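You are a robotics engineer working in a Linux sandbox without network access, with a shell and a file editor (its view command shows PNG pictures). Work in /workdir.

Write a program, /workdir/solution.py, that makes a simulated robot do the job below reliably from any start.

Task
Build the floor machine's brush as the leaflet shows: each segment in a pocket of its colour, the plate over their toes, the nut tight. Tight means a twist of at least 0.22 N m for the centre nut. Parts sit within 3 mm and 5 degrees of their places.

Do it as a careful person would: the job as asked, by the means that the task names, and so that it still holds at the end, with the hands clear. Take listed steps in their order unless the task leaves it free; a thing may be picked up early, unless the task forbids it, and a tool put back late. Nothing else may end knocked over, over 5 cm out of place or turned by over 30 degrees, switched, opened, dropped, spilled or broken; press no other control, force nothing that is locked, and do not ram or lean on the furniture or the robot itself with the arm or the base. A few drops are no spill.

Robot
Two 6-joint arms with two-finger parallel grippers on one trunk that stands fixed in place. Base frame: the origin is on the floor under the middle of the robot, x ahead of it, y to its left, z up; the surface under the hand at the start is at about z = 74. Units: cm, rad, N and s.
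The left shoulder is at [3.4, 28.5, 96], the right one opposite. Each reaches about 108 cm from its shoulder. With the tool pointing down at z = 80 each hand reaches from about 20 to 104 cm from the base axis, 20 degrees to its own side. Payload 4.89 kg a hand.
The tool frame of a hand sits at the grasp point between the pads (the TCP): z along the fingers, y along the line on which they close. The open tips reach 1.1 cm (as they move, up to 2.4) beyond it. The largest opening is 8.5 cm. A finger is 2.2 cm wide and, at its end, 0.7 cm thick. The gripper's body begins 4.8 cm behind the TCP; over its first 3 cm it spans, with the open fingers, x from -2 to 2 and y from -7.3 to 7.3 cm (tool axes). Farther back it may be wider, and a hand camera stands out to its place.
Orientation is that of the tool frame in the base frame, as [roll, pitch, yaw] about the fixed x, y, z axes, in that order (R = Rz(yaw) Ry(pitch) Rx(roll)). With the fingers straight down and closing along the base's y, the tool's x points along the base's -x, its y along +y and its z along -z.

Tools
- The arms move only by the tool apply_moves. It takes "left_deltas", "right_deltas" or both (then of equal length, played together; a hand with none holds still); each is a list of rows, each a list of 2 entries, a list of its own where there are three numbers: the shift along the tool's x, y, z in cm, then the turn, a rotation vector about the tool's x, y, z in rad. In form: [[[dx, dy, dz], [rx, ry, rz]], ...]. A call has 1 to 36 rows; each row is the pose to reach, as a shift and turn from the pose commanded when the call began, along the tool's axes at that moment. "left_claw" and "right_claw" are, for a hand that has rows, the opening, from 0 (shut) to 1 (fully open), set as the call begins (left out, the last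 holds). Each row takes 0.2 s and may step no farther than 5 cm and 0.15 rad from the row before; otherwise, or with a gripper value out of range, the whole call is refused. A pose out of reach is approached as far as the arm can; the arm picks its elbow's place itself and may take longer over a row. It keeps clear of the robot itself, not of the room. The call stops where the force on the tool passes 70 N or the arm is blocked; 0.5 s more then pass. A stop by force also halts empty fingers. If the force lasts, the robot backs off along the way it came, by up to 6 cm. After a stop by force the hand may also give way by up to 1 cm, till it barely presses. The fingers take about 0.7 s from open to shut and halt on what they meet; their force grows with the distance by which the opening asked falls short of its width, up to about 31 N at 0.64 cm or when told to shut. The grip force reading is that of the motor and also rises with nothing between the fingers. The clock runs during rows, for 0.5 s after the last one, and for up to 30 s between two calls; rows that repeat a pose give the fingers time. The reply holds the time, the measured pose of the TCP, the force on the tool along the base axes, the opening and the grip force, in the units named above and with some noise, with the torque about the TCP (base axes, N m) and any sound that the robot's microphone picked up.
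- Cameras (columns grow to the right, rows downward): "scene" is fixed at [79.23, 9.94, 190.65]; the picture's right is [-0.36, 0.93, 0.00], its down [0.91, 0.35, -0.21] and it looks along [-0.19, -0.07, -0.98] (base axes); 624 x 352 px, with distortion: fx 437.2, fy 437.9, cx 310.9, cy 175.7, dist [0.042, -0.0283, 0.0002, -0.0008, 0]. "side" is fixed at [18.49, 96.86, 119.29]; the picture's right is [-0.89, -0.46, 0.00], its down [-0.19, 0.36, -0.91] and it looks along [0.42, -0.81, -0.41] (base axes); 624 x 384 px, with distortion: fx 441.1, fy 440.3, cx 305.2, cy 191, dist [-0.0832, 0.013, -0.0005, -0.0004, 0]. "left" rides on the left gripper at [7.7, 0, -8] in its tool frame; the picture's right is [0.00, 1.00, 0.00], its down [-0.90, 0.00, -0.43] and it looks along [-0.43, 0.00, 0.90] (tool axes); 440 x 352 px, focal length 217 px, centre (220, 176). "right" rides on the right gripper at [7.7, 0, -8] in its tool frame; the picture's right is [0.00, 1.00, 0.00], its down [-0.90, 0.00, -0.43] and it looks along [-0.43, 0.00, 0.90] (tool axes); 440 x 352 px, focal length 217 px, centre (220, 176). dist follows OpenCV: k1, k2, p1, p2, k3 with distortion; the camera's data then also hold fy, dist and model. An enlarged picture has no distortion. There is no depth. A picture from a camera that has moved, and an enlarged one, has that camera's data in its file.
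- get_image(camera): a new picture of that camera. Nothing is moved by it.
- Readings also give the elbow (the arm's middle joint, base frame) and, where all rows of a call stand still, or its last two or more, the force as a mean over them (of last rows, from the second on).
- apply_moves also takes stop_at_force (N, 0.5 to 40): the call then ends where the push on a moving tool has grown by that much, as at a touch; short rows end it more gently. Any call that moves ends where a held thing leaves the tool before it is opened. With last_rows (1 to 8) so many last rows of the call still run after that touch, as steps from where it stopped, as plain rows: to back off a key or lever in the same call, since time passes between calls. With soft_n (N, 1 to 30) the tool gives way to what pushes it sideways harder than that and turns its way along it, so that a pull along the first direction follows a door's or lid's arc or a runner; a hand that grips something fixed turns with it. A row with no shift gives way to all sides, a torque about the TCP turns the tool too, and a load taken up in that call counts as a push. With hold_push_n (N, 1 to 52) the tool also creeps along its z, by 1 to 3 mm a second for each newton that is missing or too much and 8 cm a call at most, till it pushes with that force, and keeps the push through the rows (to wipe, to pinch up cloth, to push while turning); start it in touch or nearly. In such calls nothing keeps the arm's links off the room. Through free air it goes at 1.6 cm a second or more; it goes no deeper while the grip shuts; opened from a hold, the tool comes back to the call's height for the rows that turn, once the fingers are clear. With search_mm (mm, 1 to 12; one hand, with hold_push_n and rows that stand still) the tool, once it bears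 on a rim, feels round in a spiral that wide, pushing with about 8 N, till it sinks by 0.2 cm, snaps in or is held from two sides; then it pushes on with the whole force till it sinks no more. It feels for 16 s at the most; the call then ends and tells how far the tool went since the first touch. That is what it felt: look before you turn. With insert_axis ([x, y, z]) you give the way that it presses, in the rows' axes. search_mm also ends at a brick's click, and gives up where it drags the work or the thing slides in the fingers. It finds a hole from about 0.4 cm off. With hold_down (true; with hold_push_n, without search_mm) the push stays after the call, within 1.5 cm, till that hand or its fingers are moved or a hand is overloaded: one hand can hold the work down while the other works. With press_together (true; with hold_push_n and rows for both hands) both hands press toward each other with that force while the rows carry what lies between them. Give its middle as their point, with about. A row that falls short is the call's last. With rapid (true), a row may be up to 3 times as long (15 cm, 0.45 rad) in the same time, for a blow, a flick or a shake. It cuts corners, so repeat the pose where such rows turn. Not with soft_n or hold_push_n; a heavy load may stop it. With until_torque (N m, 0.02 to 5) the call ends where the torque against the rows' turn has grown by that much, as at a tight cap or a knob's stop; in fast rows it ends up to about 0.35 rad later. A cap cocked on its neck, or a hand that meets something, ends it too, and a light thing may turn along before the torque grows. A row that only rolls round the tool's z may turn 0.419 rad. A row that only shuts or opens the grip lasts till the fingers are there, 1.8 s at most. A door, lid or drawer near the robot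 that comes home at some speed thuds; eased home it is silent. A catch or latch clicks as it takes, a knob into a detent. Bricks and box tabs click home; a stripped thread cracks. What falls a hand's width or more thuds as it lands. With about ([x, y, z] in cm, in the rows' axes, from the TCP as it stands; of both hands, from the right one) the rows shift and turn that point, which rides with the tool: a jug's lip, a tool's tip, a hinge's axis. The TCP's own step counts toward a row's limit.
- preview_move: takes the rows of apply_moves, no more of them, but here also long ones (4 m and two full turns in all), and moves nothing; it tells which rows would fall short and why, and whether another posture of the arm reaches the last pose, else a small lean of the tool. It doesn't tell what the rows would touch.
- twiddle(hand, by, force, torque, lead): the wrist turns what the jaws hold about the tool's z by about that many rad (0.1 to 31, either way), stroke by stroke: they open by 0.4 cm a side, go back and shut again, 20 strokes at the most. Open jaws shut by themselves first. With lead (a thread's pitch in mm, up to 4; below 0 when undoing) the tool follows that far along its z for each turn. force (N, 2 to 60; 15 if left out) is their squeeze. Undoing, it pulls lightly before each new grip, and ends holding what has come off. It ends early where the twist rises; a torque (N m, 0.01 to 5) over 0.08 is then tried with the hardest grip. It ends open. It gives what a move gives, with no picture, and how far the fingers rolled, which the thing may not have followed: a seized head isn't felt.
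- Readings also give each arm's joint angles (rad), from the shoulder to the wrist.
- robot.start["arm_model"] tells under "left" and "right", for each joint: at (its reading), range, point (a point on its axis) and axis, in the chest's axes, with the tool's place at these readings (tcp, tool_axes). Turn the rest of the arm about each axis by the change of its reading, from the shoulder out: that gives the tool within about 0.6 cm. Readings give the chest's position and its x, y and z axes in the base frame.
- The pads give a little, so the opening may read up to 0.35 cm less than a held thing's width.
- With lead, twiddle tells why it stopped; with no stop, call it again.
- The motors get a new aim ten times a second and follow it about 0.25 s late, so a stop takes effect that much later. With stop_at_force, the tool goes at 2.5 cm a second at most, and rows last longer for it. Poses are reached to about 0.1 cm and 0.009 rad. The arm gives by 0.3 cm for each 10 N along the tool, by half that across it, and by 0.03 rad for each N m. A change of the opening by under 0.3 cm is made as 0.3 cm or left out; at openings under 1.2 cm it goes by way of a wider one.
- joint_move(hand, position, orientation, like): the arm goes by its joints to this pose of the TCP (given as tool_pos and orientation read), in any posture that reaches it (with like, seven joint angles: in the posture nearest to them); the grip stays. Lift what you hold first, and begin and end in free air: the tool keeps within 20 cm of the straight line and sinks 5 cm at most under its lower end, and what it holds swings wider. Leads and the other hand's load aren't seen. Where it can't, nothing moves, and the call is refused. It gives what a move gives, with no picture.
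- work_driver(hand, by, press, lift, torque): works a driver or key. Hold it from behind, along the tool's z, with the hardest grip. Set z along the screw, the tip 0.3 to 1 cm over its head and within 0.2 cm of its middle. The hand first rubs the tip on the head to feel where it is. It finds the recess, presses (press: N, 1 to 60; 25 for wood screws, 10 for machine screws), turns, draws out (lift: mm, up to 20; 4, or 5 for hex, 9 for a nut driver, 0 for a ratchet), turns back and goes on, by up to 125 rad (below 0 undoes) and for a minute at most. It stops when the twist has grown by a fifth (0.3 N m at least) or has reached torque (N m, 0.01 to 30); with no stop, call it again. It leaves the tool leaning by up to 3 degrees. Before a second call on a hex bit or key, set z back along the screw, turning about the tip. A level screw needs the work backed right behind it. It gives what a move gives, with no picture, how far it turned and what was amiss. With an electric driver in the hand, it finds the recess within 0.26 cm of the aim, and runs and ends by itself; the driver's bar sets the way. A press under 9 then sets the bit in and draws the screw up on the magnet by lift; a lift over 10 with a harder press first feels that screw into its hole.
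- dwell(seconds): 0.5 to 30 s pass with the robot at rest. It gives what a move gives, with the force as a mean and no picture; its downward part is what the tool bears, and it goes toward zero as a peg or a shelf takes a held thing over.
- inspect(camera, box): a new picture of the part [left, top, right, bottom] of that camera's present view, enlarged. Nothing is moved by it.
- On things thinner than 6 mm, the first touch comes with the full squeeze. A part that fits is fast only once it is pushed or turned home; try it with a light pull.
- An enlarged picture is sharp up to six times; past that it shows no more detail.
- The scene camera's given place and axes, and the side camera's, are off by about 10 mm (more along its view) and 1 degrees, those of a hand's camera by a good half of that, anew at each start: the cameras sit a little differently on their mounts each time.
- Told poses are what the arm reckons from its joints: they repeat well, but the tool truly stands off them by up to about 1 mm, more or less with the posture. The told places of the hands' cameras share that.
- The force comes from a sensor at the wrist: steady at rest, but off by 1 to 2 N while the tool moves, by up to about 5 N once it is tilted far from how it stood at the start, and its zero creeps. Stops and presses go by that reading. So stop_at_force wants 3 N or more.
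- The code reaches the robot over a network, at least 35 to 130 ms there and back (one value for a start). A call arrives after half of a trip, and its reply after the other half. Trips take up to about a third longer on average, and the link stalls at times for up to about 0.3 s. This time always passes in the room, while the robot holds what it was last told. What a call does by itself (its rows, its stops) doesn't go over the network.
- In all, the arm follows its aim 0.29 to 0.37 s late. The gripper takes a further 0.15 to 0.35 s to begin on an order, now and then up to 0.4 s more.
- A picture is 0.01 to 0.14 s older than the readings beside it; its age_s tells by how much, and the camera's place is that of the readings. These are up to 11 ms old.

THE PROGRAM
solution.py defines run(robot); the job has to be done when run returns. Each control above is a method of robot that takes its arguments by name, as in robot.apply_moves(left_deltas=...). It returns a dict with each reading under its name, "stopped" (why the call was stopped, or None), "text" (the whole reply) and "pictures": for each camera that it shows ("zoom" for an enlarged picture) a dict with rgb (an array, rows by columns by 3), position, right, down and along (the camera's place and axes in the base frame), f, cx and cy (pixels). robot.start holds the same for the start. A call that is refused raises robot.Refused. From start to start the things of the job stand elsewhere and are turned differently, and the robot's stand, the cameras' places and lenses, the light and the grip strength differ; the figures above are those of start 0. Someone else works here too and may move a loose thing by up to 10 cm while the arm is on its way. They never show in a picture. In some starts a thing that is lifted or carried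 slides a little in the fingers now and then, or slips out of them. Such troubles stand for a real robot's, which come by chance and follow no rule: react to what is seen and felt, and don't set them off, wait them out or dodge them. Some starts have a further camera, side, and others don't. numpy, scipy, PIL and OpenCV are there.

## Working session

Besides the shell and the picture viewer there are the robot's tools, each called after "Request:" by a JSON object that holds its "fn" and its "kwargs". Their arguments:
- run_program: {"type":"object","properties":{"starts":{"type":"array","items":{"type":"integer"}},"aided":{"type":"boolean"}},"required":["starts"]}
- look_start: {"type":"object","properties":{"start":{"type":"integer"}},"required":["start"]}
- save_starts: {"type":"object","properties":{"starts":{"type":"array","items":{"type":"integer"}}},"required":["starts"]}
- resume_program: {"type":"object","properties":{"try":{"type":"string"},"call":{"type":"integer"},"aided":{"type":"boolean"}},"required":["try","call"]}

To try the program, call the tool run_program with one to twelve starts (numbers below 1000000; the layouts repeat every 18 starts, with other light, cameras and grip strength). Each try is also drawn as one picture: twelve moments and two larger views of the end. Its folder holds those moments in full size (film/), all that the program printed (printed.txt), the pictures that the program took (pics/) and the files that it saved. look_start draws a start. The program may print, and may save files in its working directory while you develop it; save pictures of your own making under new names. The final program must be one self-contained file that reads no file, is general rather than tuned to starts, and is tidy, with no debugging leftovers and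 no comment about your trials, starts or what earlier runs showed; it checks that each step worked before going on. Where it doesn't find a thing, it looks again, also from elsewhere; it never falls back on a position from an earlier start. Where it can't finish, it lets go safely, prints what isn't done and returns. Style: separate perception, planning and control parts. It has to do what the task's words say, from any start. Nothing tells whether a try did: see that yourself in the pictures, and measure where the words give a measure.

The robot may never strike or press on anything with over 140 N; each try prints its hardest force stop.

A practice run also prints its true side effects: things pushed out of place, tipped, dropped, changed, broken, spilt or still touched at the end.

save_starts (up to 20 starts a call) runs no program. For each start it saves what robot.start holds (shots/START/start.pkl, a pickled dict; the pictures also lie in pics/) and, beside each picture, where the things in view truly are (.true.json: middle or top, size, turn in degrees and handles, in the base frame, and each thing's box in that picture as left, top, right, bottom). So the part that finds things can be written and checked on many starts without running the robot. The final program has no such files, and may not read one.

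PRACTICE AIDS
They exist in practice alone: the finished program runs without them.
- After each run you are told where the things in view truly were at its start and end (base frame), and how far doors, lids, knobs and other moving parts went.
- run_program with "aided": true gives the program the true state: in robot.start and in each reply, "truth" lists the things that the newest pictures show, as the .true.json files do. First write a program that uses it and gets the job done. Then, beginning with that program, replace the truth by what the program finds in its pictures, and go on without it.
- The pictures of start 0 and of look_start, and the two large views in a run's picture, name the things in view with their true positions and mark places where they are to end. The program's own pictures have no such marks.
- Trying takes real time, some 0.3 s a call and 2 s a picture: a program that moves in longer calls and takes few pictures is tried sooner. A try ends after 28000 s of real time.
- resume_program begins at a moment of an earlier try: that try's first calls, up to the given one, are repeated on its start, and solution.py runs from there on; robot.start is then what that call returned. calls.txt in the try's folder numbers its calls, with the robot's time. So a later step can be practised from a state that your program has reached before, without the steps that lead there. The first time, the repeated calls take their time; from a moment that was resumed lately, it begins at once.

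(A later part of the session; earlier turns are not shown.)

Request:
{"fn": "run_program", "kwargs": {"starts": [10,2,12,13,14,15,16,17], "aided": true}}

```text
start 10: the program ran to its end; ended at 1837 s after 770 calls; force stops 0; side effects: none; picture: runs/013_start10/film.png
truly, at the start (base frame, cm): brush disc middle [70.9, 7.0, 76.5], turned 82.0 degrees; brush segment middle [75.6, 43.3, 76.5], turned 100.0 degrees; brush segment middle [53.0, 38.5, 76.5], turned -68.0 degrees; brush segment middle [89.8, -38.1, 76.5], turned -89.0 degrees; brush segment middle [77.5, 32.3, 76.5], turned 80.0 degrees; brush segment middle [66.2, -36.1, 76.5], turned -158.0 degrees; brush segment middle [76.3, -20.7, 76.5], turned -61.0 degrees; brush segment middle [69.3, 44.7, 76.5], turned 91.0 degrees; brush segment middle [99.0, -24.9, 76.5], turned -109.0 degrees; clamp plate middle [96.8, 40.2, 74.8], turned 116.0 degrees; centre nut middle [88.5, -13.5, 74.8], turned 61.0 degrees
truly, at the end (base frame, cm): brush disc middle [70.6, 6.8, 76.5], turned 83.0 degrees; brush segment middle [79.0, 5.7, 77.9], turned -8.0 degrees; brush segment middle [77.3, 11.9, 77.9], turned 38.0 degrees; brush segment middle [59.5, 30.1, 76.5], turned 172.0 degrees; brush segment middle [66.4, -22.3, 76.5], turned -49.0 degrees; brush segment middle [77.0, -17.4, 76.5], turned -100.0 degrees; brush segment middle [63.6, -13.7, 76.5], turned -143.0 degrees; brush segment middle [71.7, 15.1, 77.9], turned 83.0 degrees; brush segment middle [75.4, 28.5, 76.5], turned 130.0 degrees; clamp plate middle [70.6, 6.8, 77.0], turned 119.0 degrees; centre nut middle [88.5, -13.5, 74.8], turned 61.0 degrees
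Setback with a red part: it has slid in the fingers
Setback with a red part: it slipped out of the fingers
Setback with a plate part: a blue segment is not upright in its pocket
Setback with a blue part: it has slid in the fingers
Setback with a nut part: a red segment is not upright in its pocket
Setback with a red part: it has slid in the fingers
Setback with a red part: a blue segment is not upright in its pocket
Setback with a red part: it would not go into its pocket
Setback with a red part: a red segment is not upright in its pocket
Setback with a red part: a blue segment is not upright in its pocket
Setback with a red part: it would not go into its pocket
Setback with a red part: a blue segment is not upright in its pocket
Setback with a red part: it would not go into its pocket
Setback with a red part: it would not go into its pocket
Setback with a red part: it would not go into its pocket
Setback with a red part: it would not go into its pocket
Setback with a red part: it would not go into its pocket
Setback with a red part: it has slid in the fingers
Setback with a red part: it would not go into its pocket
Setback with a red part: it would not go into its pocket
Stopped: a red part would not go to its place
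Not done: 5 of the segments are not in their pockets; the nut is not tight
calls 770 robot 1837s real 734s

start 2: the program ran to its end; ended at 1881 s after 768 calls; force stops 0; side effects: none; picture: runs/013_start2/film.png
truly, at the start (base frame, cm): brush disc middle [77.1, 0.4, 76.5], turned -88.0 degrees; brush segment middle [99.5, 26.2, 76.5], turned -111.0 degrees; brush segment middle [87.0, 34.9, 76.5], turned -137.0 degrees; brush segment middle [70.4, -42.2, 76.5], turned -99.0 degrees; brush segment middle [70.2, 45.4, 76.5], turned 83.0 degrees; brush segment middle [61.2, -22.0, 76.5], turned 171.0 degrees; brush segment middle [101.0, -36.0, 76.5], turned 78.0 degrees; brush segment middle [75.3, 33.9, 76.5], turned 25.0 degrees; brush segment middle [82.0, -37.3, 76.5], turned -12.0 degrees; clamp plate middle [70.2, 22.8, 74.8], turned 159.0 degrees; centre nut middle [67.4, -57.5, 74.8], turned -147.0 degrees
truly, at the end (base frame, cm): brush disc middle [72.8, 2.2, 76.5], turned -92.0 degrees; brush segment middle [81.3, 2.0, 77.9], turned -2.0 degrees; brush segment middle [71.2, 24.0, 76.5], turned 139.0 degrees; brush segment middle [72.5, -6.2, 77.9], turned -92.0 degrees; brush segment middle [79.1, 8.0, 77.9], turned 43.0 degrees; brush segment middle [73.2, 10.7, 77.9], turned 88.0 degrees; brush segment middle [77.1, -23.9, 76.5], turned -133.0 degrees; brush segment middle [61.8, -18.1, 76.5], turned -178.0 degrees; brush segment middle [78.6, -3.9, 77.9], turned -47.0 degrees; clamp plate middle [72.9, 2.2, 77.0], turned 161.0 degrees; centre nut middle [67.4, -57.5, 74.8], turned -147.0 degrees
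truly, parts that move: light switch rocker turns from -7 (shut) to 7 (open) degrees: 7 at the start, 7 to 7 on the way, 7 at the end
Setback with a nut part: a red segment is not upright in its pocket
Setback with a red part: a blue segment is not upright in its pocket
Setback with a red part: a blue segment is not upright in its pocket
Setback with a red part: the fingers missed it
Setback with a red part: it has slid in the fingers
Setback with a red part: it has slid in the fingers
Setback with a red part: it would not go into its pocket
Setback with a red part: it would not go into its pocket
Setback with a red part: it would not go into its pocket
Setback with a red part: it would not go into its pocket
Setback with a red part: it would not go into its pocket
Setback with a red part: it would not go into its pocket
Setback with a red part: it would not go into its pocket
Setback with a red part: it would not go into its pocket
Setback with a red part: it would not go into its pocket
Setback with a red part: it would not go into its pocket
Setback with a red part: it would not go into its pocket
Setback with a red part: it would not go into its pocket
Stopped: a red part would not go to its place
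Not done: 3 of the segments are not in their pockets; the nut is not tight
calls 768 robot 1881s real 787s

start 12: the program ran to its end; ended at 1380 s after 665 calls; force stops 1, the hardest at 70 N; side effects: none; picture: runs/013_start12/film.png
truly, at the start (base frame, cm): brush disc middle [61.0, 2.9, 76.5], turned -118.0 degrees; brush segment middle [65.8, 28.2, 76.5], turned 18.0 degrees; brush segment middle [66.2, 38.6, 76.5], turned 141.0 degrees; brush segment middle [43.0, -29.9, 76.5], turned -127.0 degrees; brush segment middle [49.1, 32.8, 76.5], turned -83.0 degrees; brush segment middle [78.1, -27.9, 76.5], turned 164.0 degrees; brush segment middle [56.6, -33.8, 76.5], turned -119.0 degrees; brush segment middle [73.0, 47.6, 76.5], turned 179.0 degrees; brush segment middle [66.2, -42.5, 76.5], turned 120.0 degrees; clamp plate middle [81.7, 36.3, 74.8], turned 133.0 degrees; centre nut middle [88.4, -25.3, 74.8], turned 27.0 degrees; brush leaflet middle [91.4, 4.6, 87.3], turned -91.0 degrees
truly, at the end (base frame, cm): brush disc middle [61.0, 2.8, 76.5], turned -118.0 degrees; brush segment middle [68.5, -1.3, 77.9], turned -28.0 degrees; brush segment middle [69.1, 5.3, 77.9], turned 17.0 degrees; brush segment middle [51.1, -16.3, 76.5], turned -120.0 degrees; brush segment middle [61.2, -19.2, 76.5], turned -72.0 degrees; brush segment middle [55.0, 39.3, 77.7], turned -33.0 degrees; brush segment middle [59.5, 25.6, 76.5], turned 105.0 degrees; brush segment middle [70.1, 22.3, 76.5], turned 61.0 degrees; brush segment middle [47.9, 24.3, 76.5], turned -132.0 degrees; clamp plate middle [61.0, 2.8, 77.0], turned 125.0 degrees; centre nut middle [88.4, -25.3, 74.8], turned 27.0 degrees
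Setback with a red part: it has slid in the fingers
Setback with a red part: it is not where it was
Setback with a blue part: a blue segment is not upright in its pocket
Setback with a blue part: the fingers missed it
Setback with a blue part: it has slid in the fingers
Setback with a blue part: a blue segment is not upright in its pocket
Setback with a nut part: a red segment is not upright in its pocket
Setback with a red part: a blue segment is not upright in its pocket
Setback with a red part: a red segment is not upright in its pocket
Setback with a red part: a blue segment is not upright in its pocket
Setback with a red part: a blue segment is not upright in its pocket
Setback with a red part: it is not where it was
Setback with a red part: the fingers missed it
Setback with a red part: a red segment is not upright in its pocket
Setback with a red part: it is not where it was
Setback with a red part: the fingers missed it
Setback with a red part: the left arm did not get there (None)
Setback with a red part: the left arm did not get there (None)
Setback with a red part: the left arm did not get there (None)
Setback with a red part: the left arm did not get there (None)
Setback with a red part: the left arm did not get there (None)
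Stopped: a red part would not go to its place
While clearing the left hand: the left arm did not get there (None)
Not done: 6 of the segments are not in their pockets; the nut is not tight
calls 665 robot 1380s real 524s

start 13: the program ran to its end; ended at 2045 s after 819 calls; force stops 0; side effects: none; picture: runs/013_start13/film.png
truly, at the start (base frame, cm): brush disc middle [63.2, -1.6, 76.5], turned -177.0 degrees; brush segment middle [71.0, 23.3, 76.5], turned 169.0 degrees; brush segment middle [69.6, 50.6, 76.5], turned -56.0 degrees; brush segment middle [57.8, -43.1, 76.5], turned -89.0 degrees; brush segment middle [47.7, 21.2, 76.5], turned -92.0 degrees; brush segment middle [68.0, -24.3, 76.5], turned 115.0 degrees; brush segment middle [94.3, -35.7, 76.5], turned -69.0 degrees; brush segment middle [82.9, 42.6, 76.5], turned -15.0 degrees; brush segment middle [84.5, -34.5, 76.5], turned 132.0 degrees; clamp plate middle [83.5, 26.0, 74.8], turned -90.0 degrees; centre nut middle [88.2, -24.7, 74.8], turned 50.0 degrees
truly, at the end (base frame, cm): brush disc middle [62.1, -0.8, 76.5], turned -179.0 degrees; brush segment middle [73.5, -35.9, 76.5], turned 0.0 degrees; brush segment middle [68.0, 5.3, 77.9], turned 46.0 degrees; brush segment middle [71.1, 20.6, 76.5], turned 91.0 degrees; brush segment middle [68.2, -6.7, 77.9], turned -43.0 degrees; brush segment middle [56.3, -23.7, 76.5], turned -177.0 degrees; brush segment middle [71.1, -23.6, 76.5], turned -133.0 degrees; brush segment middle [62.4, -10.2, 78.4], turned -89.0 degrees; brush segment middle [50.6, 17.9, 76.5], turned 139.0 degrees; clamp plate middle [62.2, -0.8, 77.0], turned -88.0 degrees; centre nut middle [88.2, -24.7, 74.8], turned 50.0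 degrees
Setback with a blue part: a blue segment is not upright in its pocket
Setback with a blue part: it has slid in the fingers
Setback with a plate part: a blue segment is not upright in its pocket
Setback with a nut part: a red segment is not upright in its pocket
Setback with a red part: it has slid in the fingers
Setback with a red part: a blue segment is not upright in its pocket
Setback with a red part: a blue segment is not upright in its pocket
Setback with a red part: it has slid in the fingers
Setback with a red part: a red segment is not upright in its pocket
Setback with a red part: it would not go into its pocket
Setback with a red part: a red segment is not upright in its pocket
Setback with a red part: it would not go into its pocket
Setback with a red part: it would not go into its pocket
Setback with a red part: it would not go into its pocket
Setback with a red part: it would not go into its pocket
Setback with a red part: it would not go into its pocket
Setback with a red part: it would not go into its pocket
Setback with a red part: it would not go into its pocket
Setback with a red part: it would not go into its pocket
Setback with a red part: it would not go into its pocket
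Stopped: a red part would not go to its place
Not done: 5 of the segments are not in their pockets; the nut is not tight
calls 819 robot 2045s real 796s

start 14: the program ran to its end; ended at 1841 s after 782 calls; force stops 0; side effects: none; picture: runs/013_start14/film.png
truly, at the start (base frame, cm): brush disc middle [61.5, 3.7, 76.5], turned 84.0 degrees; brush segment middle [68.9, 22.9, 76.5], turned -4.0 degrees; brush segment middle [87.7, 39.1, 76.5], turned -132.0 degrees; brush segment middle [64.8, -19.9, 76.5], turned -96.0 degrees; brush segment middle [58.3, 31.4, 76.5], turned 0.0 degrees; brush segment middle [46.8, -32.1, 76.5], turned 62.0 degrees; brush segment middle [74.9, -39.4, 76.5], turned 104.0 degrees; brush segment middle [68.1, 47.4, 76.5], turned 77.0 degrees; brush segment middle [79.0, -23.6, 76.5], turned 38.0 degrees; clamp plate middle [83.5, 26.0, 74.8], turned -90.0 degrees; centre nut middle [82.3, -39.8, 74.8], turned -110.0 degrees; brush leaflet middle [98.4, 1.0, 87.3], turned -90.0 degrees
truly, at the end (base frame, cm): brush disc middle [61.7, 2.7, 76.5], turned 83.0 degrees; brush segment middle [68.1, 30.0, 76.5], turned 85.0 degrees; brush segment middle [82.9, 32.9, 76.5], turned 39.0 degrees; brush segment middle [65.0, -21.1, 76.5], turned 176.0 degrees; brush segment middle [78.7, -25.5, 76.5], turned -50.0 degrees; brush segment middle [53.1, -17.2, 76.5], turned -96.0 degrees; brush segment middle [56.1, 26.8, 76.5], turned 130.0 degrees; brush segment middle [70.2, 1.7, 77.9], turned -8.0 degrees; brush segment middle [77.7, -14.8, 76.5], turned -140.0 degrees; clamp plate middle [61.7, 2.8, 76.9], turned -83.0 degrees; centre nut middle [82.3, -39.8, 74.8], turned -110.0 degrees
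Setback with a red part: it is not where it was
Setback with a blue part: a red segment is not upright in its pocket
Setback with a red part: it has slid in the fingers
Setback with a plate part: a blue segment is not upright in its pocket
Setback with a nut part: a red segment is not upright in its pocket
Setback with a red part: a blue segment is not upright in its pocket
Setback with a red part: a blue segment is not upright in its pocket
Setback with a red part: it has slid in the fingers
Setback with a red part: a red segment is not upright in its pocket
Setback with a red part: it would not go into its pocket
Setback with a red part: a red segment is not upright in its pocket
Setback with a red part: a blue segment is not upright in its pocket
Setback with a red part: it has slid in the fingers
Setback with a red part: it would not go into its pocket
Setback with a red part: a blue segment is not upright in its pocket
Setback with a red part: it would not go into its pocket
Setback with a red part: it would not go into its pocket
Setback with a red part: it would not go into its pocket
Stopped: a red part would not go to its place
Not done: 7 of the segments are not in their pockets; the nut is not tight
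calls 782 robot 1840s real 698s

start 15: the program ran to its end; ended at 1147 s after 521 calls; force stops 1, the hardest at 70 N; side effects: none; picture: runs/013_start15/film.png
truly, at the start (base frame, cm): brush disc middle [47.7, -2.3, 76.5], turned -3.0 degrees; brush segment middle [71.5, 36.9, 76.5], turned 9.0 degrees; brush segment middle [50.2, 37.6, 76.5], turned -171.0 degrees; brush segment middle [58.7, -31.9, 76.5], turned 6.0 degrees; brush segment middle [50.3, 21.5, 76.5], turned -140.0 degrees; brush segment middle [48.1, -29.0, 76.5], turned 124.0 degrees; brush segment middle [69.6, -44.0, 76.5], turned 37.0 degrees; brush segment middle [61.1, 44.9, 76.5], turned -8.0 degrees; brush segment middle [84.1, -28.8, 76.5], turned 45.0 degrees; clamp plate middle [71.9, 24.6, 74.8], turned -89.0 degrees; centre nut middle [71.5, -13.6, 74.8], turned -142.0 degrees; brush leaflet middle [88.4, 1.0, 87.3], turned -90.0 degrees
truly, at the end (base frame, cm): brush disc middle [47.9, -2.1, 76.5], turned -3.0 degrees; brush segment middle [47.5, -10.6, 77.9], turned -93.0 degrees; brush segment middle [42.2, 4.2, 77.9], turned 132.0 degrees; brush segment middle [39.5, -1.6, 77.9], turned 177.0 degrees; brush segment middle [38.6, -6.7, 78.7], turned -103.0 degrees; brush segment middle [48.3, 6.4, 77.9], turned 87.0 degrees; brush segment middle [53.6, -8.5, 77.9], turned -48.0 degrees; brush segment middle [56.4, -2.6, 77.9], turned -3.0 degrees; brush segment middle [54.2, 3.6, 77.9], turned 42.0 degrees; clamp plate middle [71.9, 24.6, 74.8], turned -89.0 degrees; centre nut middle [71.2, -13.3, 74.8], turned -142.0 degrees
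truly, parts that move: light switch rocker turns from -7 (shut) to 7 (open) degrees: 7 at the start, 7 to 7 on the way, 7 at the end
Setback with a red part: it has slid in the fingers
Setback with a red part: it has slid in the fingers
Setback with a red part: it has slid in the fingers
Setback with a red part: it has slid in the fingers
Setback with a blue part: it slipped out of the fingers
Setback with a blue part: it has slid in the fingers
Setback with a blue part: it slipped out of the fingers
Setback with a plate part: a blue segment is not upright in its pocket
Setback with a blue part: the fingers missed it
Setback with a blue part: it has slid in the fingers
Setback with a plate part: a blue segment is not upright in its pocket
Setback with a blue part: the fingers missed it
Setback with a blue part: it slipped out of the fingers
Setback with a blue part: it slipped out of the fingers
Stopped: no blue part was found that the hands can take
Not done: 1 of the segments are not in their pockets; the plate is not on; the nut is not tight
calls 521 robot 1147s real 423s

start 16: the program ran to its end; ended at 1704 s after 689 calls; force stops 0; side effects: none; picture: runs/013_start16/film.png
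truly, at the start (base frame, cm): brush disc middle [61.7, -12.2, 76.5], turned -67.0 degrees; brush segment middle [79.3, 41.9, 76.5], turned 179.0 degrees; brush segment middle [56.2, 46.8, 76.5], turned -170.0 degrees; brush segment middle [71.2, -35.7, 76.5], turned -177.0 degrees; brush segment middle [74.8, 34.2, 76.5], turned 163.0 degrees; brush segment middle [80.3, -49.1, 76.5], turned 28.0 degrees; brush segment middle [68.1, -59.1, 76.5], turned -138.0 degrees; brush segment middle [73.8, 20.8, 76.5], turned -165.0 degrees; brush segment middle [83.0, -38.4, 76.5], turned 34.0 degrees; clamp plate middle [90.2, 28.8, 74.8], turned -103.0 degrees; centre nut middle [57.3, -44.6, 74.8], turned 163.0 degrees
truly, at the end (base frame, cm): brush disc middle [59.8, -13.8, 76.5], turned -69.0 degrees; brush segment middle [67.7, -10.8, 77.9], turned 21.0 degrees; brush segment middle [73.7, 8.2, 76.5], turned 64.0 degrees; brush segment middle [82.9, -45.1, 76.5], turned -157.0 degrees; brush segment middle [71.7, -42.9, 76.5], turned -113.0 degrees; brush segment middle [62.8, -21.8, 77.9], turned -69.0 degrees; brush segment middle [67.5, -17.3, 77.9], turned -24.0 degrees; brush segment middle [60.0, 9.8, 76.5], turned 114.0 degrees; brush segment middle [57.9, 22.9, 76.5], turned 155.0 degrees; clamp plate middle [59.8, -13.8, 77.0], turned -104.0 degrees; centre nut middle [57.3, -44.6, 74.8], turned 163.0 degrees
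Setback with a nut part: a red segment is not upright in its pocket
Setback with a red part: it has slid in the fingers
Setback with a red part: a red segment is not upright in its pocket
Setback with a red part: a blue segment is not upright in its pocket
Setback with a red part: a blue segment is not upright in its pocket
Setback with a red part: a blue segment is not upright in its pocket
Setback with a red part: it is not where it was
Setback with a red part: it would not go into its pocket
Setback with a red part: it would not go into its pocket
Setback with a red part: it would not go into its pocket
Setback with a red part: it would not go into its pocket
Setback with a red part: it would not go into its pocket
Setback with a red part: it would not go into its pocket
Setback with a red part: it would not go into its pocket
Setback with a red part: it would not go into its pocket
Setback with a red part: it would not go into its pocket
Stopped: a red part would not go to its place
Not done: 5 of the segments are not in their pockets; the nut is not tight
calls 689 robot 1704s real 694s

start 17: the program ran to its end; ended at 1992 s after 784 calls; force stops 0; side effects: none; picture: runs/013_start17/film.png
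truly, at the start (base frame, cm): brush disc middle [57.9, -2.6, 76.5], turned 94.0 degrees; brush segment middle [70.7, 40.8, 76.5], turned -176.0 degrees; brush segment middle [82.5, 42.1, 76.5], turned -99.0 degrees; brush segment middle [59.6, -25.9, 76.5], turned 74.0 degrees; brush segment middle [80.4, 9.9, 76.5], turned 126.0 degrees; brush segment middle [81.3, -44.1, 76.5], turned -125.0 degrees; brush segment middle [73.3, -44.6, 76.5], turned 77.0 degrees; brush segment middle [54.6, 27.9, 76.5], turned 139.0 degrees; brush segment middle [64.9, -41.1, 76.5], turned -40.0 degrees; clamp plate middle [82.5, 23.4, 74.8], turned -89.0 degrees; centre nut middle [79.5, -17.5, 74.8], turned -21.0 degrees
truly, at the end (base frame, cm): brush disc middle [53.9, -3.8, 76.5], turned 97.0 degrees; brush segment middle [62.3, -2.9, 77.9], turned 7.0 degrees; brush segment middle [65.9, -37.8, 76.5], turned -131.0 degrees; brush segment middle [45.4, -4.8, 78.5], turned -174.0 degrees; brush segment middle [59.2, 2.8, 77.9], turned 52.0 degrees; brush segment middle [54.9, -12.2, 77.9], turned -84.0 degrees; brush segment middle [57.4, 19.8, 76.5], turned 140.0 degrees; brush segment middle [52.9, 4.6, 77.9], turned 97.0 degrees; brush segment middle [60.5, -9.0, 77.9], turned -38.0 degrees; clamp plate middle [53.9, -3.8, 77.0], turned -83.0 degrees; centre nut middle [79.5, -17.5, 74.8], turned -21.0 degrees
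Setback with a plate part: a blue segment is not upright in its pocket
Setback with a nut part: a red segment is not upright in its pocket
Setback with a red part: a blue segment is not upright in its pocket
Setback with a red part: a blue segment is not upright in its pocket
Setback with a red part: the fingers missed it
Setback with a red part: it would not go into its pocket
Setback with a red part: it would not go into its pocket
Setback with a red part: it would not go into its pocket
Setback with a red part: it would not go into its pocket
Setback with a red part: it would not go into its pocket
Setback with a red part: it would not go into its pocket
Setback with a red part: it would not go into its pocket
Setback with a red part: it would not go into its pocket
Setback with a red part: it would not go into its pocket
Setback with a red part: it would not go into its pocket
Setback with a red part: it would not go into its pocket
Setback with a red part: it would not go into its pocket
Stopped: a blue part would not go to its place
Not done: 2 of the segments are not in their pockets; the nut is not tight
calls 784 robot 1992s real 847s
```

```bash
cd /workdir && for s in 2 16 13; do echo == $s; grep "checked\|SAY\|LOCATED" runs/013_start$s/trace.txt | head -22 | cut -c1-170; done
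```

```text
== 2
[52 92s] checked [0.67, 'A0.0', 'A0.0']
[71 130s] checked [0.66, 0.86, 'A0.0', 'A0.0']
[88 162s] checked [0.86, 0.61, 0.71, 'A0.0', 'A0.0']
[103 199s] checked [0.86, 0.56, 0.63, 'A0.0', 'A0.0']
[120 231s] checked [0.85, 0.81, 0.84, 0.67, 'A0.0', 'A0.0']
[137 264s] checked [0.81, 0.71, 0.63, 0.58, 'A0.0', 0.86, 'A0.0']
[155 299s] checked [0.84, 0.86, 0.71, 0.68, 'A0.0', 0.72, 0.85, 'A0.0']
[173 334s] checked [0.87, 0.88, 0.74, 0.72, 'A0.0', 0.75, 0.83, 0.76, 'A0.0']
[187 368s] checked [0.8, 0.76, 0.74, 0.81, 'A0.0', 0.79, 0.72, 0.78, 'A0.0']
[205 404s] checked [0.85, 0.77, 0.62, 0.71, 'A0.0', 0.84, 0.47, 0.43, 0.54, 'A0.0']
[224 443s] SAY Setback with a nut part: a red segment is not upright in its pocket
[233 464s] LOCATED ('red', '(68.68,0.23,78.19,y-178,t5)', 0.85, ([68.6, 0.1, 77.9], -178.0, 0))
[235 467s] checked [0.69, 0.52, 0.65, 'A0.0', 0.48, 0.55, 0.49, 0.58, 'A0.0']
[257 514s] LOCATED ('red', '(64.14,-17.54,76.71,y-176,t8)', 1.1, ([64.1, -17.8, 76.5], -177.0, 0))
[259 518s] checked [0.66, 0.54, 0.67, 'A0.0', 0.46, 0.51, 0.53, 0.58, 'A0.0']
[282 570s] LOCATED ('red', '(62.65,-17.83,76.73,y-176,t2)', 1.11, ([62.5, -18.0, 76.5], -177.0, 0))
[284 574s] SAY Setback with a red part: a blue segment is not upright in its pocket
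[293 594s] LOCATED ('blue', '(70.85,6.32,78.54,y137,t1)', 0.71, ([70.8, 6.2, 77.9], 137.0, 0))
[295 597s] SAY Setback with a red part: a blue segment is not upright in its pocket
[304 617s] LOCATED ('blue', '(71.36,-5.50,78.33,y-134,t7)', 0.76, ([71.3, -5.9, 77.9], -133.0, 0))
[306 621s] checked [0.7, 0.51, 0.63, 'A0.0', 0.5, 0.72, 'A0.0']
[314 641s] SAY Setback with a red part: the fingers missed it
== 16
[52 92s] checked [0.91, 'A0.0', 'A0.0']
[70 128s] checked [0.69, 0.87, 'A0.0', 'A0.0']
[88 163s] checked [0.74, 0.8, 0.89, 'A0.0', 'A0.0']
[107 205s] checked [0.71, 0.72, 0.67, 0.91, 'A0.0', 'A0.0']
[124 238s] checked [0.81, 0.55, 0.57, 0.74, 'A0.0', 0.41, 'A0.0']
[141 273s] checked [0.79, 0.62, 0.56, 0.74, 'A0.0', 0.41, 0.9, 'A0.0']
[160 312s] checked [0.82, 0.72, 0.64, 0.62, 'A0.0', 0.86, 0.44, 0.6, 'A0.0']
[178 362s] checked [0.83, 0.83, 0.8, 0.81, 'A0.0', 0.77, 0.73, 0.77, 0.77, 'A0.0']
[197 417s] SAY Setback with a nut part: a red segment is not upright in its pocket
[206 438s] LOCATED ('red', '(54.23,-15.71,78.43,y-158,t2)', 0.81, ([54.3, -15.8, 77.9], -158.0, 0))
[208 441s] checked [0.6, 0.58, 0.67, 'A0.0', 0.49, 0.54, 0.55, 0.57, 'A0.0']
[215 459s] SAY Setback with a red part: it has slid in the fingers
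[231 492s] LOCATED ('red', '(65.95,-35.26,76.71,y-157,t8)', 1.06, ([65.9, -35.6, 76.5], -157.0, 0))
[233 496s] SAY Setback with a red part: a red segment is not upright in its pocket
[242 516s] LOCATED ('red', '(58.35,-3.23,77.75,y-67,t11)', 0.83, ([58.9, -4.7, 77.9], 112.0, 0))
[244 519s] SAY Setback with a red part: a blue segment is not upright in its pocket
[253 540s] LOCATED ('blue', '(58.70,-20.31,77.87,y-113,t8)', 0.64, ([58.9, -20.4, 77.9], -113.0, 0))
[255 544s] SAY Setback with a red part: a blue segment is not upright in its pocket
[264 563s] LOCATED ('blue', '(65.76,-3.25,78.32,y-113,t9)', 0.77, ([65.4, -4.7, 77.9], 67.0, 0))
[266 567s] SAY Setback with a red part: a blue segment is not upright in its pocket
[275 587s] LOCATED None
[277 591s] checked [0.58, 0.58, 'A0.0', 0.66]
== 13
[51 92s] checked [0.83, 'A0.0', 'A0.0']
[69 128s] checked [0.86, 0.52, 'A0.0', 'A0.0']
[89 172s] checked [0.78, 0.86, 0.72, 'A0.0', 'A0.0']
[106 203s] checked [0.77, 0.78, 0.88, 0.77, 'A0.0', 'A0.0']
[123 235s] checked [0.82, 0.86, 0.73, 0.73, 'A0.0', 0.83, 'A0.0']
[141 271s] checked [0.8, 0.8, 0.77, 0.79, 'A0.0', 0.72, 0.81, 'A0.0']
[160 315s] SAY Setback with a blue part: a blue segment is not upright in its pocket
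[169 335s] LOCATED ('blue', '(57.59,-8.09,78.27,y-132,t8)', 0.67, ([57.4, -8.0, 77.9], -133.0, 0))
[171 339s] checked [0.77, 0.73, 0.67, 0.83, 'A0.0', 0.74, 0.72, 'A0.0']
[178 356s] SAY Setback with a blue part: it has slid in the fingers
[194 392s] LOCATED ('blue', '(56.25,-23.50,76.64,y-132,t4)', 1.14, ([56.4, -23.5, 76.5], -132.0, 0))
[196 396s] checked [0.82, 0.77, 0.68, 0.81, 'A0.0', 0.7, 0.59, 'A0.0']
[213 428s] checked [0.77, 0.8, 0.75, 0.79, 'A0.0', 0.77, 0.72, 0.79, 'A0.0']
[232 483s] SAY Setback with a plate part: a blue segment is not upright in its pocket
[241 501s] LOCATED ('blue', '(57.81,-8.26,78.33,y-131,t5)', 0.71, ([57.8, -8.1, 77.9], -131.0, 0))
[243 504s] checked [0.75, 0.76, 0.66, 0.78, 'A0.0', 0.74, 0.71, 0.68, 'A0.0']
[266 558s] LOCATED ('blue', '(56.39,-23.56,76.64,y-131,t4)', 1.13, ([56.5, -23.6, 76.5], -131.0, 0))
[268 562s] checked [0.76, 0.69, 0.68, 0.81, 'A0.0', 0.65, 0.55, 0.83, 'A0.0']
[285 593s] checked [0.82, 0.77, 0.77, 0.76, 'A0.0', 0.81, 0.74, 0.8, 0.69, 'A0.0']
[303 631s] SAY Setback with a nut part: a red segment is not upright in its pocket
[312 651s] LOCATED ('red', '(54.88,-2.11,78.18,y-178,t8)', 0.77, ([54.9, -2.3, 77.9], -176.0, 0))
[314 654s] checked [0.55, 0.45, 0.63, 'A0.0', 0.46, 0.45, 0.47, 0.53, 'A0.0']
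```

```bash
cd /workdir && grep -n "70 N\|passed\|blocked" runs/013_start1[25]/trace.txt | cut -c1-260; echo; grep -v _claw runs/013_start15/trace.txt | grep -v "apply_moves\|seen\|checked" | sed -n '4,200p' | cut -c1-150
```

```text
runs/013_start12/trace.txt:8:[46 78s]    apply_moves {} [65.32, 10.85, 80.0] w 2.6 stopped in row 4 (left hand): the force on the tool passed its limit at 70 N (the readings are from after the  
runs/013_start15/trace.txt:197:[443 981s]    apply_moves {'right_claw': 0.0} [40.93, -7.86, 79.49] w 2.52 stopped in row 2 (right hand): the force on the tool passed its limit at 70 N (the readings are from after the 

[34 54s] PICK red (61.35,44.95,76.52,y-6,t0) left pocket 4  w 3.0 lean 0 0 up 0.1
[42 80s] SAY Setback with a red part: it has slid in the fingers
[42 80s] spot (61.40,45.08,73.94,-7.3)
[47 96s] PICK red (61.40,45.08,76.49,y-7,t0) left pocket 0  w 3.0 lean 0 0 up 0.2
[53 108s] SAY Setback with a red part: it has slid in the fingers
[54 110s] spot (61.41,45.08,73.94,-7.5)
[59 123s] PICK red (61.41,45.08,76.49,y-7,t0) left pocket 0  w 3.0 lean 0 0 up 0.2
[70 149s] held [10 -1] 1.0 (50.00,-2.47,85.65,-3.1) ([50.0, -2.4, 88.2], -3.0, 0)
[70 149s] disc True (47.67,-2.34,75.37,-3.1) ([47.7, -2.3, 76.5], -3.0, 0)
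[72 152s] SAY Setback with a red part: it has slid in the fingers
[73 154s] spot (61.40,45.08,73.94,-7.4)
[80 177s] PICK red (61.40,45.08,76.49,y-7,t0) left pocket 0  w 3.0 lean 0 0 up 0.2
[91 203s] held [ 6 -1] 1.0 (50.00,-2.43,85.62,-3.0) ([50.0, -2.4, 88.2], -3.0, 0)
[91 203s] disc True (47.65,-2.35,75.37,-3.1) ([47.6, -2.3, 76.5], -3.0, 0)
[95 211s] home True [ 0.02 -0.04  0.  ]
[99 217s] disc True (47.68,-2.33,75.37,-3.0) ([47.6, -2.3, 76.5], -3.0, 0)
[99 217s] PICK red (71.76,36.75,76.52,y9,t0) left pocket 6  w 3.0 lean 0 0 up 0.3
[109 241s] held [-1  2] 1.0 (46.62,-17.70,85.65,-93.3) ([46.6, -17.7, 88.3], -93.0, 1)
[109 241s] disc True (47.66,-2.34,75.37,-3.2) ([47.6, -2.3, 76.5], -3.0, 0)
[113 249s] home True [-0.02  0.02 -0.01]
[117 255s] disc True (47.61,-2.32,75.37,-3.2) ([47.6, -2.3, 76.5], -3.0, 0)
[118 259s] PICK red (58.89,-31.98,76.52,y5,t0) right pocket 4  w 3.0 lean 0 0 up 0.5
[128 281s] held [-10   0] 0.99 (32.19,-1.51,85.71,176.8) ([32.1, -1.5, 88.2], 177.0, 0)
[128 281s] disc True (47.74,-2.33,75.37,-3.1) ([47.6, -2.3, 76.5], -3.0, 0)
[132 289s] home True [-0.04 -0.03  0.05]
[136 295s] disc True (47.76,-2.31,75.37,-3.0) ([47.6, -2.3, 76.5], -3.0, 0)
[136 295s] PICK red (48.21,-28.98,76.52,y124,t0) right pocket 2  w 3.0 lean 0 0 up 0.7
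[146 318s] held [ 9 -4] 1.0 (47.78,0.07,85.74,87.1) ([47.7, 0.1, 88.3], 87.0, 0)
[146 318s] disc True (47.75,-2.31,75.37,-3.1) ([47.6, -2.3, 76.5], -3.0, 0)
[150 326s] SPIRAL
[152 345s] home False [ 0.01 -0.26  0.4 ]
[155 348s] held [26  2] 0.75 (47.89,0.25,85.59,86.9) ([47.8, 0.2, 87.8], 87.0, 0)
[155 348s] SAY Setback with a red part: it has slid in the fingers
[155 348s] spot (47.34,-30.50,73.94,124.1)
[162 366s] disc True (47.94,-2.14,75.37,-3.2) ([47.9, -2.2, 76.5], -3.0, 0)
[162 366s] PICK red (47.34,-30.50,76.49,y124,t0) right pocket 2  w 3.0 lean 0 0 up 0.6
[171 383s] held [ 4 -3] 1.0 (48.20,0.18,85.63,86.6) ([48.1, 0.2, 88.2], 87.0, 0)
[171 383s] disc True (47.98,-2.17,75.37,-3.1) ([47.9, -2.2, 76.5], -3.0, 0)
[175 391s] home True [-0.02  0.04  0.01]
[179 397s] disc True (47.94,-2.15,75.37,-3.2) ([47.9, -2.2, 76.5], -3.0, 0)
[179 397s] PICK blue (69.90,-44.10,76.52,y37,t0) right pocket 7  w 3.0 lean 0 0 up 0.6
[188 418s] held [-8  4] 1.0 (58.27,-13.58,85.59,-48.3) ([58.2, -13.6, 88.1], -48.0, 0)
[188 418s] disc True (47.96,-2.20,75.37,-3.1) ([47.9, -2.2, 76.5], -3.0, 0)
[192 426s] home True [-0.04  0.05  0.05]
[196 432s] disc True (47.91,-2.13,75.37,-3.2) ([47.9, -2.2, 76.5], -3.0, 0)
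[196 432s] PICK blue (84.39,-28.74,76.52,y43,t0) right pocket 3  w 3.0 lean 0 0 up 1.3
[204 450s] SAY Setback with a blue part: it slipped out of the fingers
[204 450s] SCAN blue [ 63. -11.] True
[207 455s] disc True (47.97,-2.22,75.37,-2.7) ([47.9, -2.2, 76.5], -3.0, 0)
[207 455s] SURVEY blue [ 68.  -14.5  76. ]
[214 471s] LOCATED ('blue', '(68.45,-14.76,76.41,y142,t63)', 1.19, ([68.3, -14.7, 76.4], 142.0, 66))
[216 475s] disc True (47.97,-2.20,75.37,-3.1) ([47.9, -2.2, 76.5], -3.0, 0)
[216 475s] PICK blue (68.45,-14.76,76.41,y142,t63) right pocket 1 relay w 7.4 lean 25 38 up 113.9
[222 494s] took True 7.36
[224 497s] spot (68.47,-24.37,73.94,142.1)
[229 514s] SCAN blue [ 68. -24.] True
[232 522s] disc True (48.00,-2.18,75.37,-3.3) ([47.9, -2.2, 76.5], -3.0, 0)
[232 522s] SURVEY blue [ 68. -24.  76.]
[239 538s] LOCATED ('blue', '(68.40,-24.48,76.78,y143,t4)', 1.1, ([68.4, -24.3, 76.5], 143.0, 0))
[241 543s] disc True (47.99,-2.21,75.37,-3.1) ([47.9, -2.2, 76.5], -3.0, 0)
[241 543s] PICK blue (68.40,-24.48,76.52,y143,t0) right pocket 1  w 3.0 lean 0 0 up 1.4
[250 562s] held [-9  3] 0.99 (59.48,8.11,85.52,41.7) ([59.5, 8.2, 88.1], 42.0, 0)
[250 562s] disc True (47.93,-2.17,75.37,-3.2) ([47.9, -2.2, 76.5], -3.0, 0)
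[254 569s] SPIRAL
[255 571s] home True [0.01 0.06 0.02]
[259 578s] disc True (47.96,-2.19,75.37,-3.2) ([47.9, -2.1, 76.5], -3.0, 0)
[260 581s] PICK blue (50.22,37.52,76.52,y-171,t0) left pocket 3  w 3.0 lean 0 0 up 0.7
[269 599s] held [9 0] 0.98 (46.41,-0.48,85.39,132.0) ([46.4, -0.4, 88.0], 132.0, 0)
[269 599s] disc True (47.93,-2.16,75.37,-3.0) ([47.9, -2.1, 76.5], -3.0, 0)
[270 601s] SAY Setback with a blue part: it has slid in the fingers
[270 601s] spot (50.59,39.09,73.94,-171.0)
[277 618s] disc True (47.86,-2.18,75.37,-3.1) ([47.9, -2.1, 76.5], -3.0, 0)
[277 618s] PICK blue (50.59,39.09,76.49,y-171,t0) left pocket 3  w 3.0 lean 0 0 up 0.6
[286 637s] held [ 3 -1] 0.98 (46.52,-0.47,85.59,132.1) ([46.5, -0.4, 88.2], 132.0, 0)
[286 637s] disc True (47.94,-2.15,75.37,-3.0) ([47.9, -2.1, 76.5], -3.0, 0)
[290 645s] home True [-0.05  0.02  0.02]
[294 651s] disc True (47.81,-2.16,75.37,-3.1) ([47.9, -2.1, 76.5], -3.0, 0)
[294 651s] PICK blue (50.34,21.33,76.52,y-139,t0) left pocket 5  w 3.0 lean 0 0 up 1.5
[300 665s] SAY Setback with a blue part: it slipped out of the fingers
[300 665s] SCAN blue [50. 21.] True
[303 669s] disc True (47.86,-2.31,75.37,-3.6) ([47.9, -2.1, 76.5], -3.0, 0)
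[303 669s] SURVEY blue [48.2 24.2 76. ]
[310 686s] LOCATED ('blue', '(48.64,24.51,75.38,y-158,t89)', 1.2, ([48.6, 24.5, 75.4], -158.0, 93))
[312 690s] disc True (47.91,-2.28,75.37,-3.1) ([47.9, -2.1, 76.5], -3.0, 0)
[312 690s] PICK blue (48.64,24.51,75.38,y-158,t89) left pocket 5 relay w 7.4 lean 44 45 up 116.6
[317 701s] took True 7.36
[319 705s] spot (53.55,24.23,73.94,-157.6)
[324 722s] SCAN blue [53. 24.] True
[327 729s] disc False (47.91,-2.28,75.37,-3.1) ([47.9, -2.1, 76.5], -3.0, 0)
[327 729s] SURVEY blue [53.2 23.8 76. ]
[334 745s] LOCATED ('blue', '(53.63,23.97,76.66,y-159,t3)', 1.12, ([53.7, 24.0, 76.5], -159.0, 0))
[336 749s] disc True (47.91,-2.26,75.37,-3.1) ([47.9, -2.1, 76.5], -3.0, 0)
[336 749s] PICK blue (53.63,23.97,76.52,y-159,t0) left pocket 5  w 3.0 lean 0 0 up 1.4
[346 774s] held [-10   2] 0.97 (36.45,-12.57,85.58,-138.3) ([36.4, -12.5, 88.2], -138.0, 0)
[346 774s] disc True (47.96,-2.18,75.37,-3.3) ([47.9, -2.1, 76.5], -3.0, 0)
[350 783s] home True [-0.01  0.03 -0.03]
[354 789s] disc True (47.92,-2.12,75.37,-3.3) ([47.9, -2.1, 76.5], -3.0, 0)
[354 789s] SAY Setback with a plate part: a blue segment is not upright in its pocket
[354 789s] SCAN blue [42.  5.] True
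[356 793s] disc True (47.76,-2.18,75.37,-2.6) ([47.9, -2.1, 76.5], -3.0, 0)
[356 793s] SURVEY blue [44.2  1.8 76. ]
[363 810s] LOCATED ('blue', '(42.13,4.04,78.34,y132,t2)', 0.92, ([42.2, 4.2, 77.9], 132.0, 0))
[365 813s] disc True (47.85,-2.26,75.37,-3.0) ([47.9, -2.1, 76.5], -3.0, 0)
[365 813s] PICK blue (42.13,4.04,78.34,y132,t2) left pocket 3 relay w 3.0 lean 2 0 up 102.6
[370 826s] took False 2.52
[372 831s] SAY Setback with a blue part: the fingers missed it
[372 831s] SCAN blue [42.  4.] True
[375 834s] disc True (47.76,-2.17,75.37,-2.2) ([47.9, -2.1, 76.5], -3.0, 0)
[375 834s] SURVEY blue [44.2  1.8 76. ]
[382 851s] LOCATED ('blue', '(42.20,4.02,78.26,y132,t4)', 0.91, ([42.2, 4.2, 77.9], 132.0, 0))
[384 854s] disc True (47.85,-2.25,75.37,-3.0) ([47.9, -2.1, 76.5], -3.0, 0)
[384 854s] PICK blue (42.20,4.02,78.26,y132,t4) left pocket 3 relay w 3.0 lean 4 0 up 103.2
[390 869s] SAY Setback with a blue part: it has slid in the fingers
[391 871s] spot (50.40,20.56,73.94,132.2)
[396 885s] SCAN blue [50. 21.] True
[399 889s] disc False (47.85,-2.25,75.37,-3.0) ([47.9, -2.1, 76.5], -3.0, 0)
[399 889s] SURVEY blue [50. 21. 76.]
[406 905s] LOCATED ('blue', '(50.42,20.41,76.57,y132,t3)', 1.1, ([50.5, 20.6, 76.5], 132.0, 0))
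[408 909s] disc True (47.95,-2.24,75.37,-3.2) ([47.9, -2.1, 76.5], -3.0, 0)
[408 909s] PICK blue (50.42,20.41,76.52,y132,t0) left pocket 3  w 3.0 lean 0 0 up 1.6
[418 930s] held [ 4 -2] 0.98 (46.44,-0.47,85.52,131.8) ([46.4, -0.5, 88.1], 131.0, 1)
[418 930s] disc True (47.91,-2.15,75.37,-3.1) ([47.9, -2.1, 76.5], -3.0, 0)
[422 938s] home True [-0.06  0.01  0.  ]
[426 944s] disc True (47.85,-2.14,75.37,-3.1) ([47.9, -2.1, 76.5], -3.0, 0)
[426 944s] SAY Setback with a plate part: a blue segment is not upright in its pocket
[426 944s] SCAN blue [41. -8.] True
[428 946s] disc True (47.82,-2.21,75.37,-3.5) ([47.9, -2.1, 76.5], -3.0, 0)
[428 946s] SURVEY blue [43.5 -6.5 76. ]
[435 962s] LOCATED ('blue', '(41.36,-7.72,78.45,y-138,t7)', 0.81, ([41.6, -7.8, 77.9], -138.0, 0))
[437 966s] disc True (47.86,-2.26,75.37,-3.2) ([47.9, -2.1, 76.5], -3.0, 0)
[438 970s] PICK blue (41.36,-7.72,78.45,y-138,t7) right pocket 5 relay w 3.0 lean 7 0 up 105.0
[443 981s] took False 2.52
[445 985s] SAY Setback with a blue part: the fingers missed it
[445 985s] SCAN blue [41. -8.] True
[448 989s] disc True (47.90,-2.19,75.37,-2.9) ([47.9, -2.1, 76.5], -3.0, 0)
[448 989s] SURVEY blue [44.  -5.8 76. ]
[455 1005s] LOCATED ('blue', '(41.65,-7.71,78.28,y-139,t5)', 0.93, ([41.6, -7.8, 77.9], -138.0, 0))
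[457 1008s] disc True (47.99,-2.20,75.37,-3.1) ([47.9, -2.1, 76.5], -3.0, 0)
[457 1008s] PICK blue (41.65,-7.71,78.28,y-139,t5) right pocket 5 relay w 3.0 lean 5 0 up 103.8
[463 1022s] SAY Setback with a blue part: it slipped out of the fingers
[463 1022s] SCAN blue [41. -8.] True
[466 1026s] disc True (47.89,-2.18,75.37,-3.1) ([47.9, -2.1, 76.5], -3.0, 0)
[466 1026s] SURVEY blue [44.  -5.8 76. ]
[473 1042s] LOCATED ('blue', '(41.90,-7.49,78.58,y-139,t3)', 0.97, ([41.8, -7.6, 78.3], -138.0, 5))
[475 1045s] disc True (48.01,-2.20,75.37,-3.1) ([47.9, -2.1, 76.5], -3.0, 0)
[475 1045s] PICK blue (41.90,-7.49,78.58,y-139,t3) right pocket 5 relay w 3.0 lean 3 0 up 103.0
[482 1061s] spot (47.45,-26.61,73.94,-138.9)
[487 1076s] SCAN blue [ 47. -27.] True
[490 1080s] disc True (47.94,-2.07,75.37,-2.6) ([47.9, -2.1, 76.5], -3.0, 0)
[490 1080s] SURVEY blue [ 46.5 -27.   76. ]
[497 1096s] LOCATED ('blue', '(47.02,-26.53,76.66,y-139,t6)', 1.13, ([47.0, -26.6, 76.5], -139.0, 0))
[499 1100s] disc True (47.98,-2.18,75.37,-3.0) ([47.9, -2.1, 76.5], -3.0, 0)
[499 1100s] PICK blue (47.02,-26.53,76.52,y-139,t0) right pocket 5  w 3.0 lean 0 0 up 1.3
[507 1118s] SAY Setback with a blue part: it slipped out of the fingers
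[507 1118s] SCAN blue [46. -4.] True
[510 1121s] disc True (47.91,-2.15,75.37,-3.1) ([47.9, -2.1, 76.5], -3.0, 0)
[510 1121s] SURVEY blue [38.5 -7.2 76. ]
[517 1137s] LOCATED ('blue', '(38.72,-6.68,78.70,y-102,t178)', 1.21, ([38.6, -6.7, 78.7], -103.0, 180))
[519 1141s] disc True (48.02,-2.19,75.37,-3.1) ([47.9, -2.1, 76.5], -3.0, 0)
[519 1141s] SAY Stopped: no blue part was found that the hands can take
[521 1147s] SAY Not done: 1 of the segments are not in their pockets; the plate is not on; the nut is not tight
```

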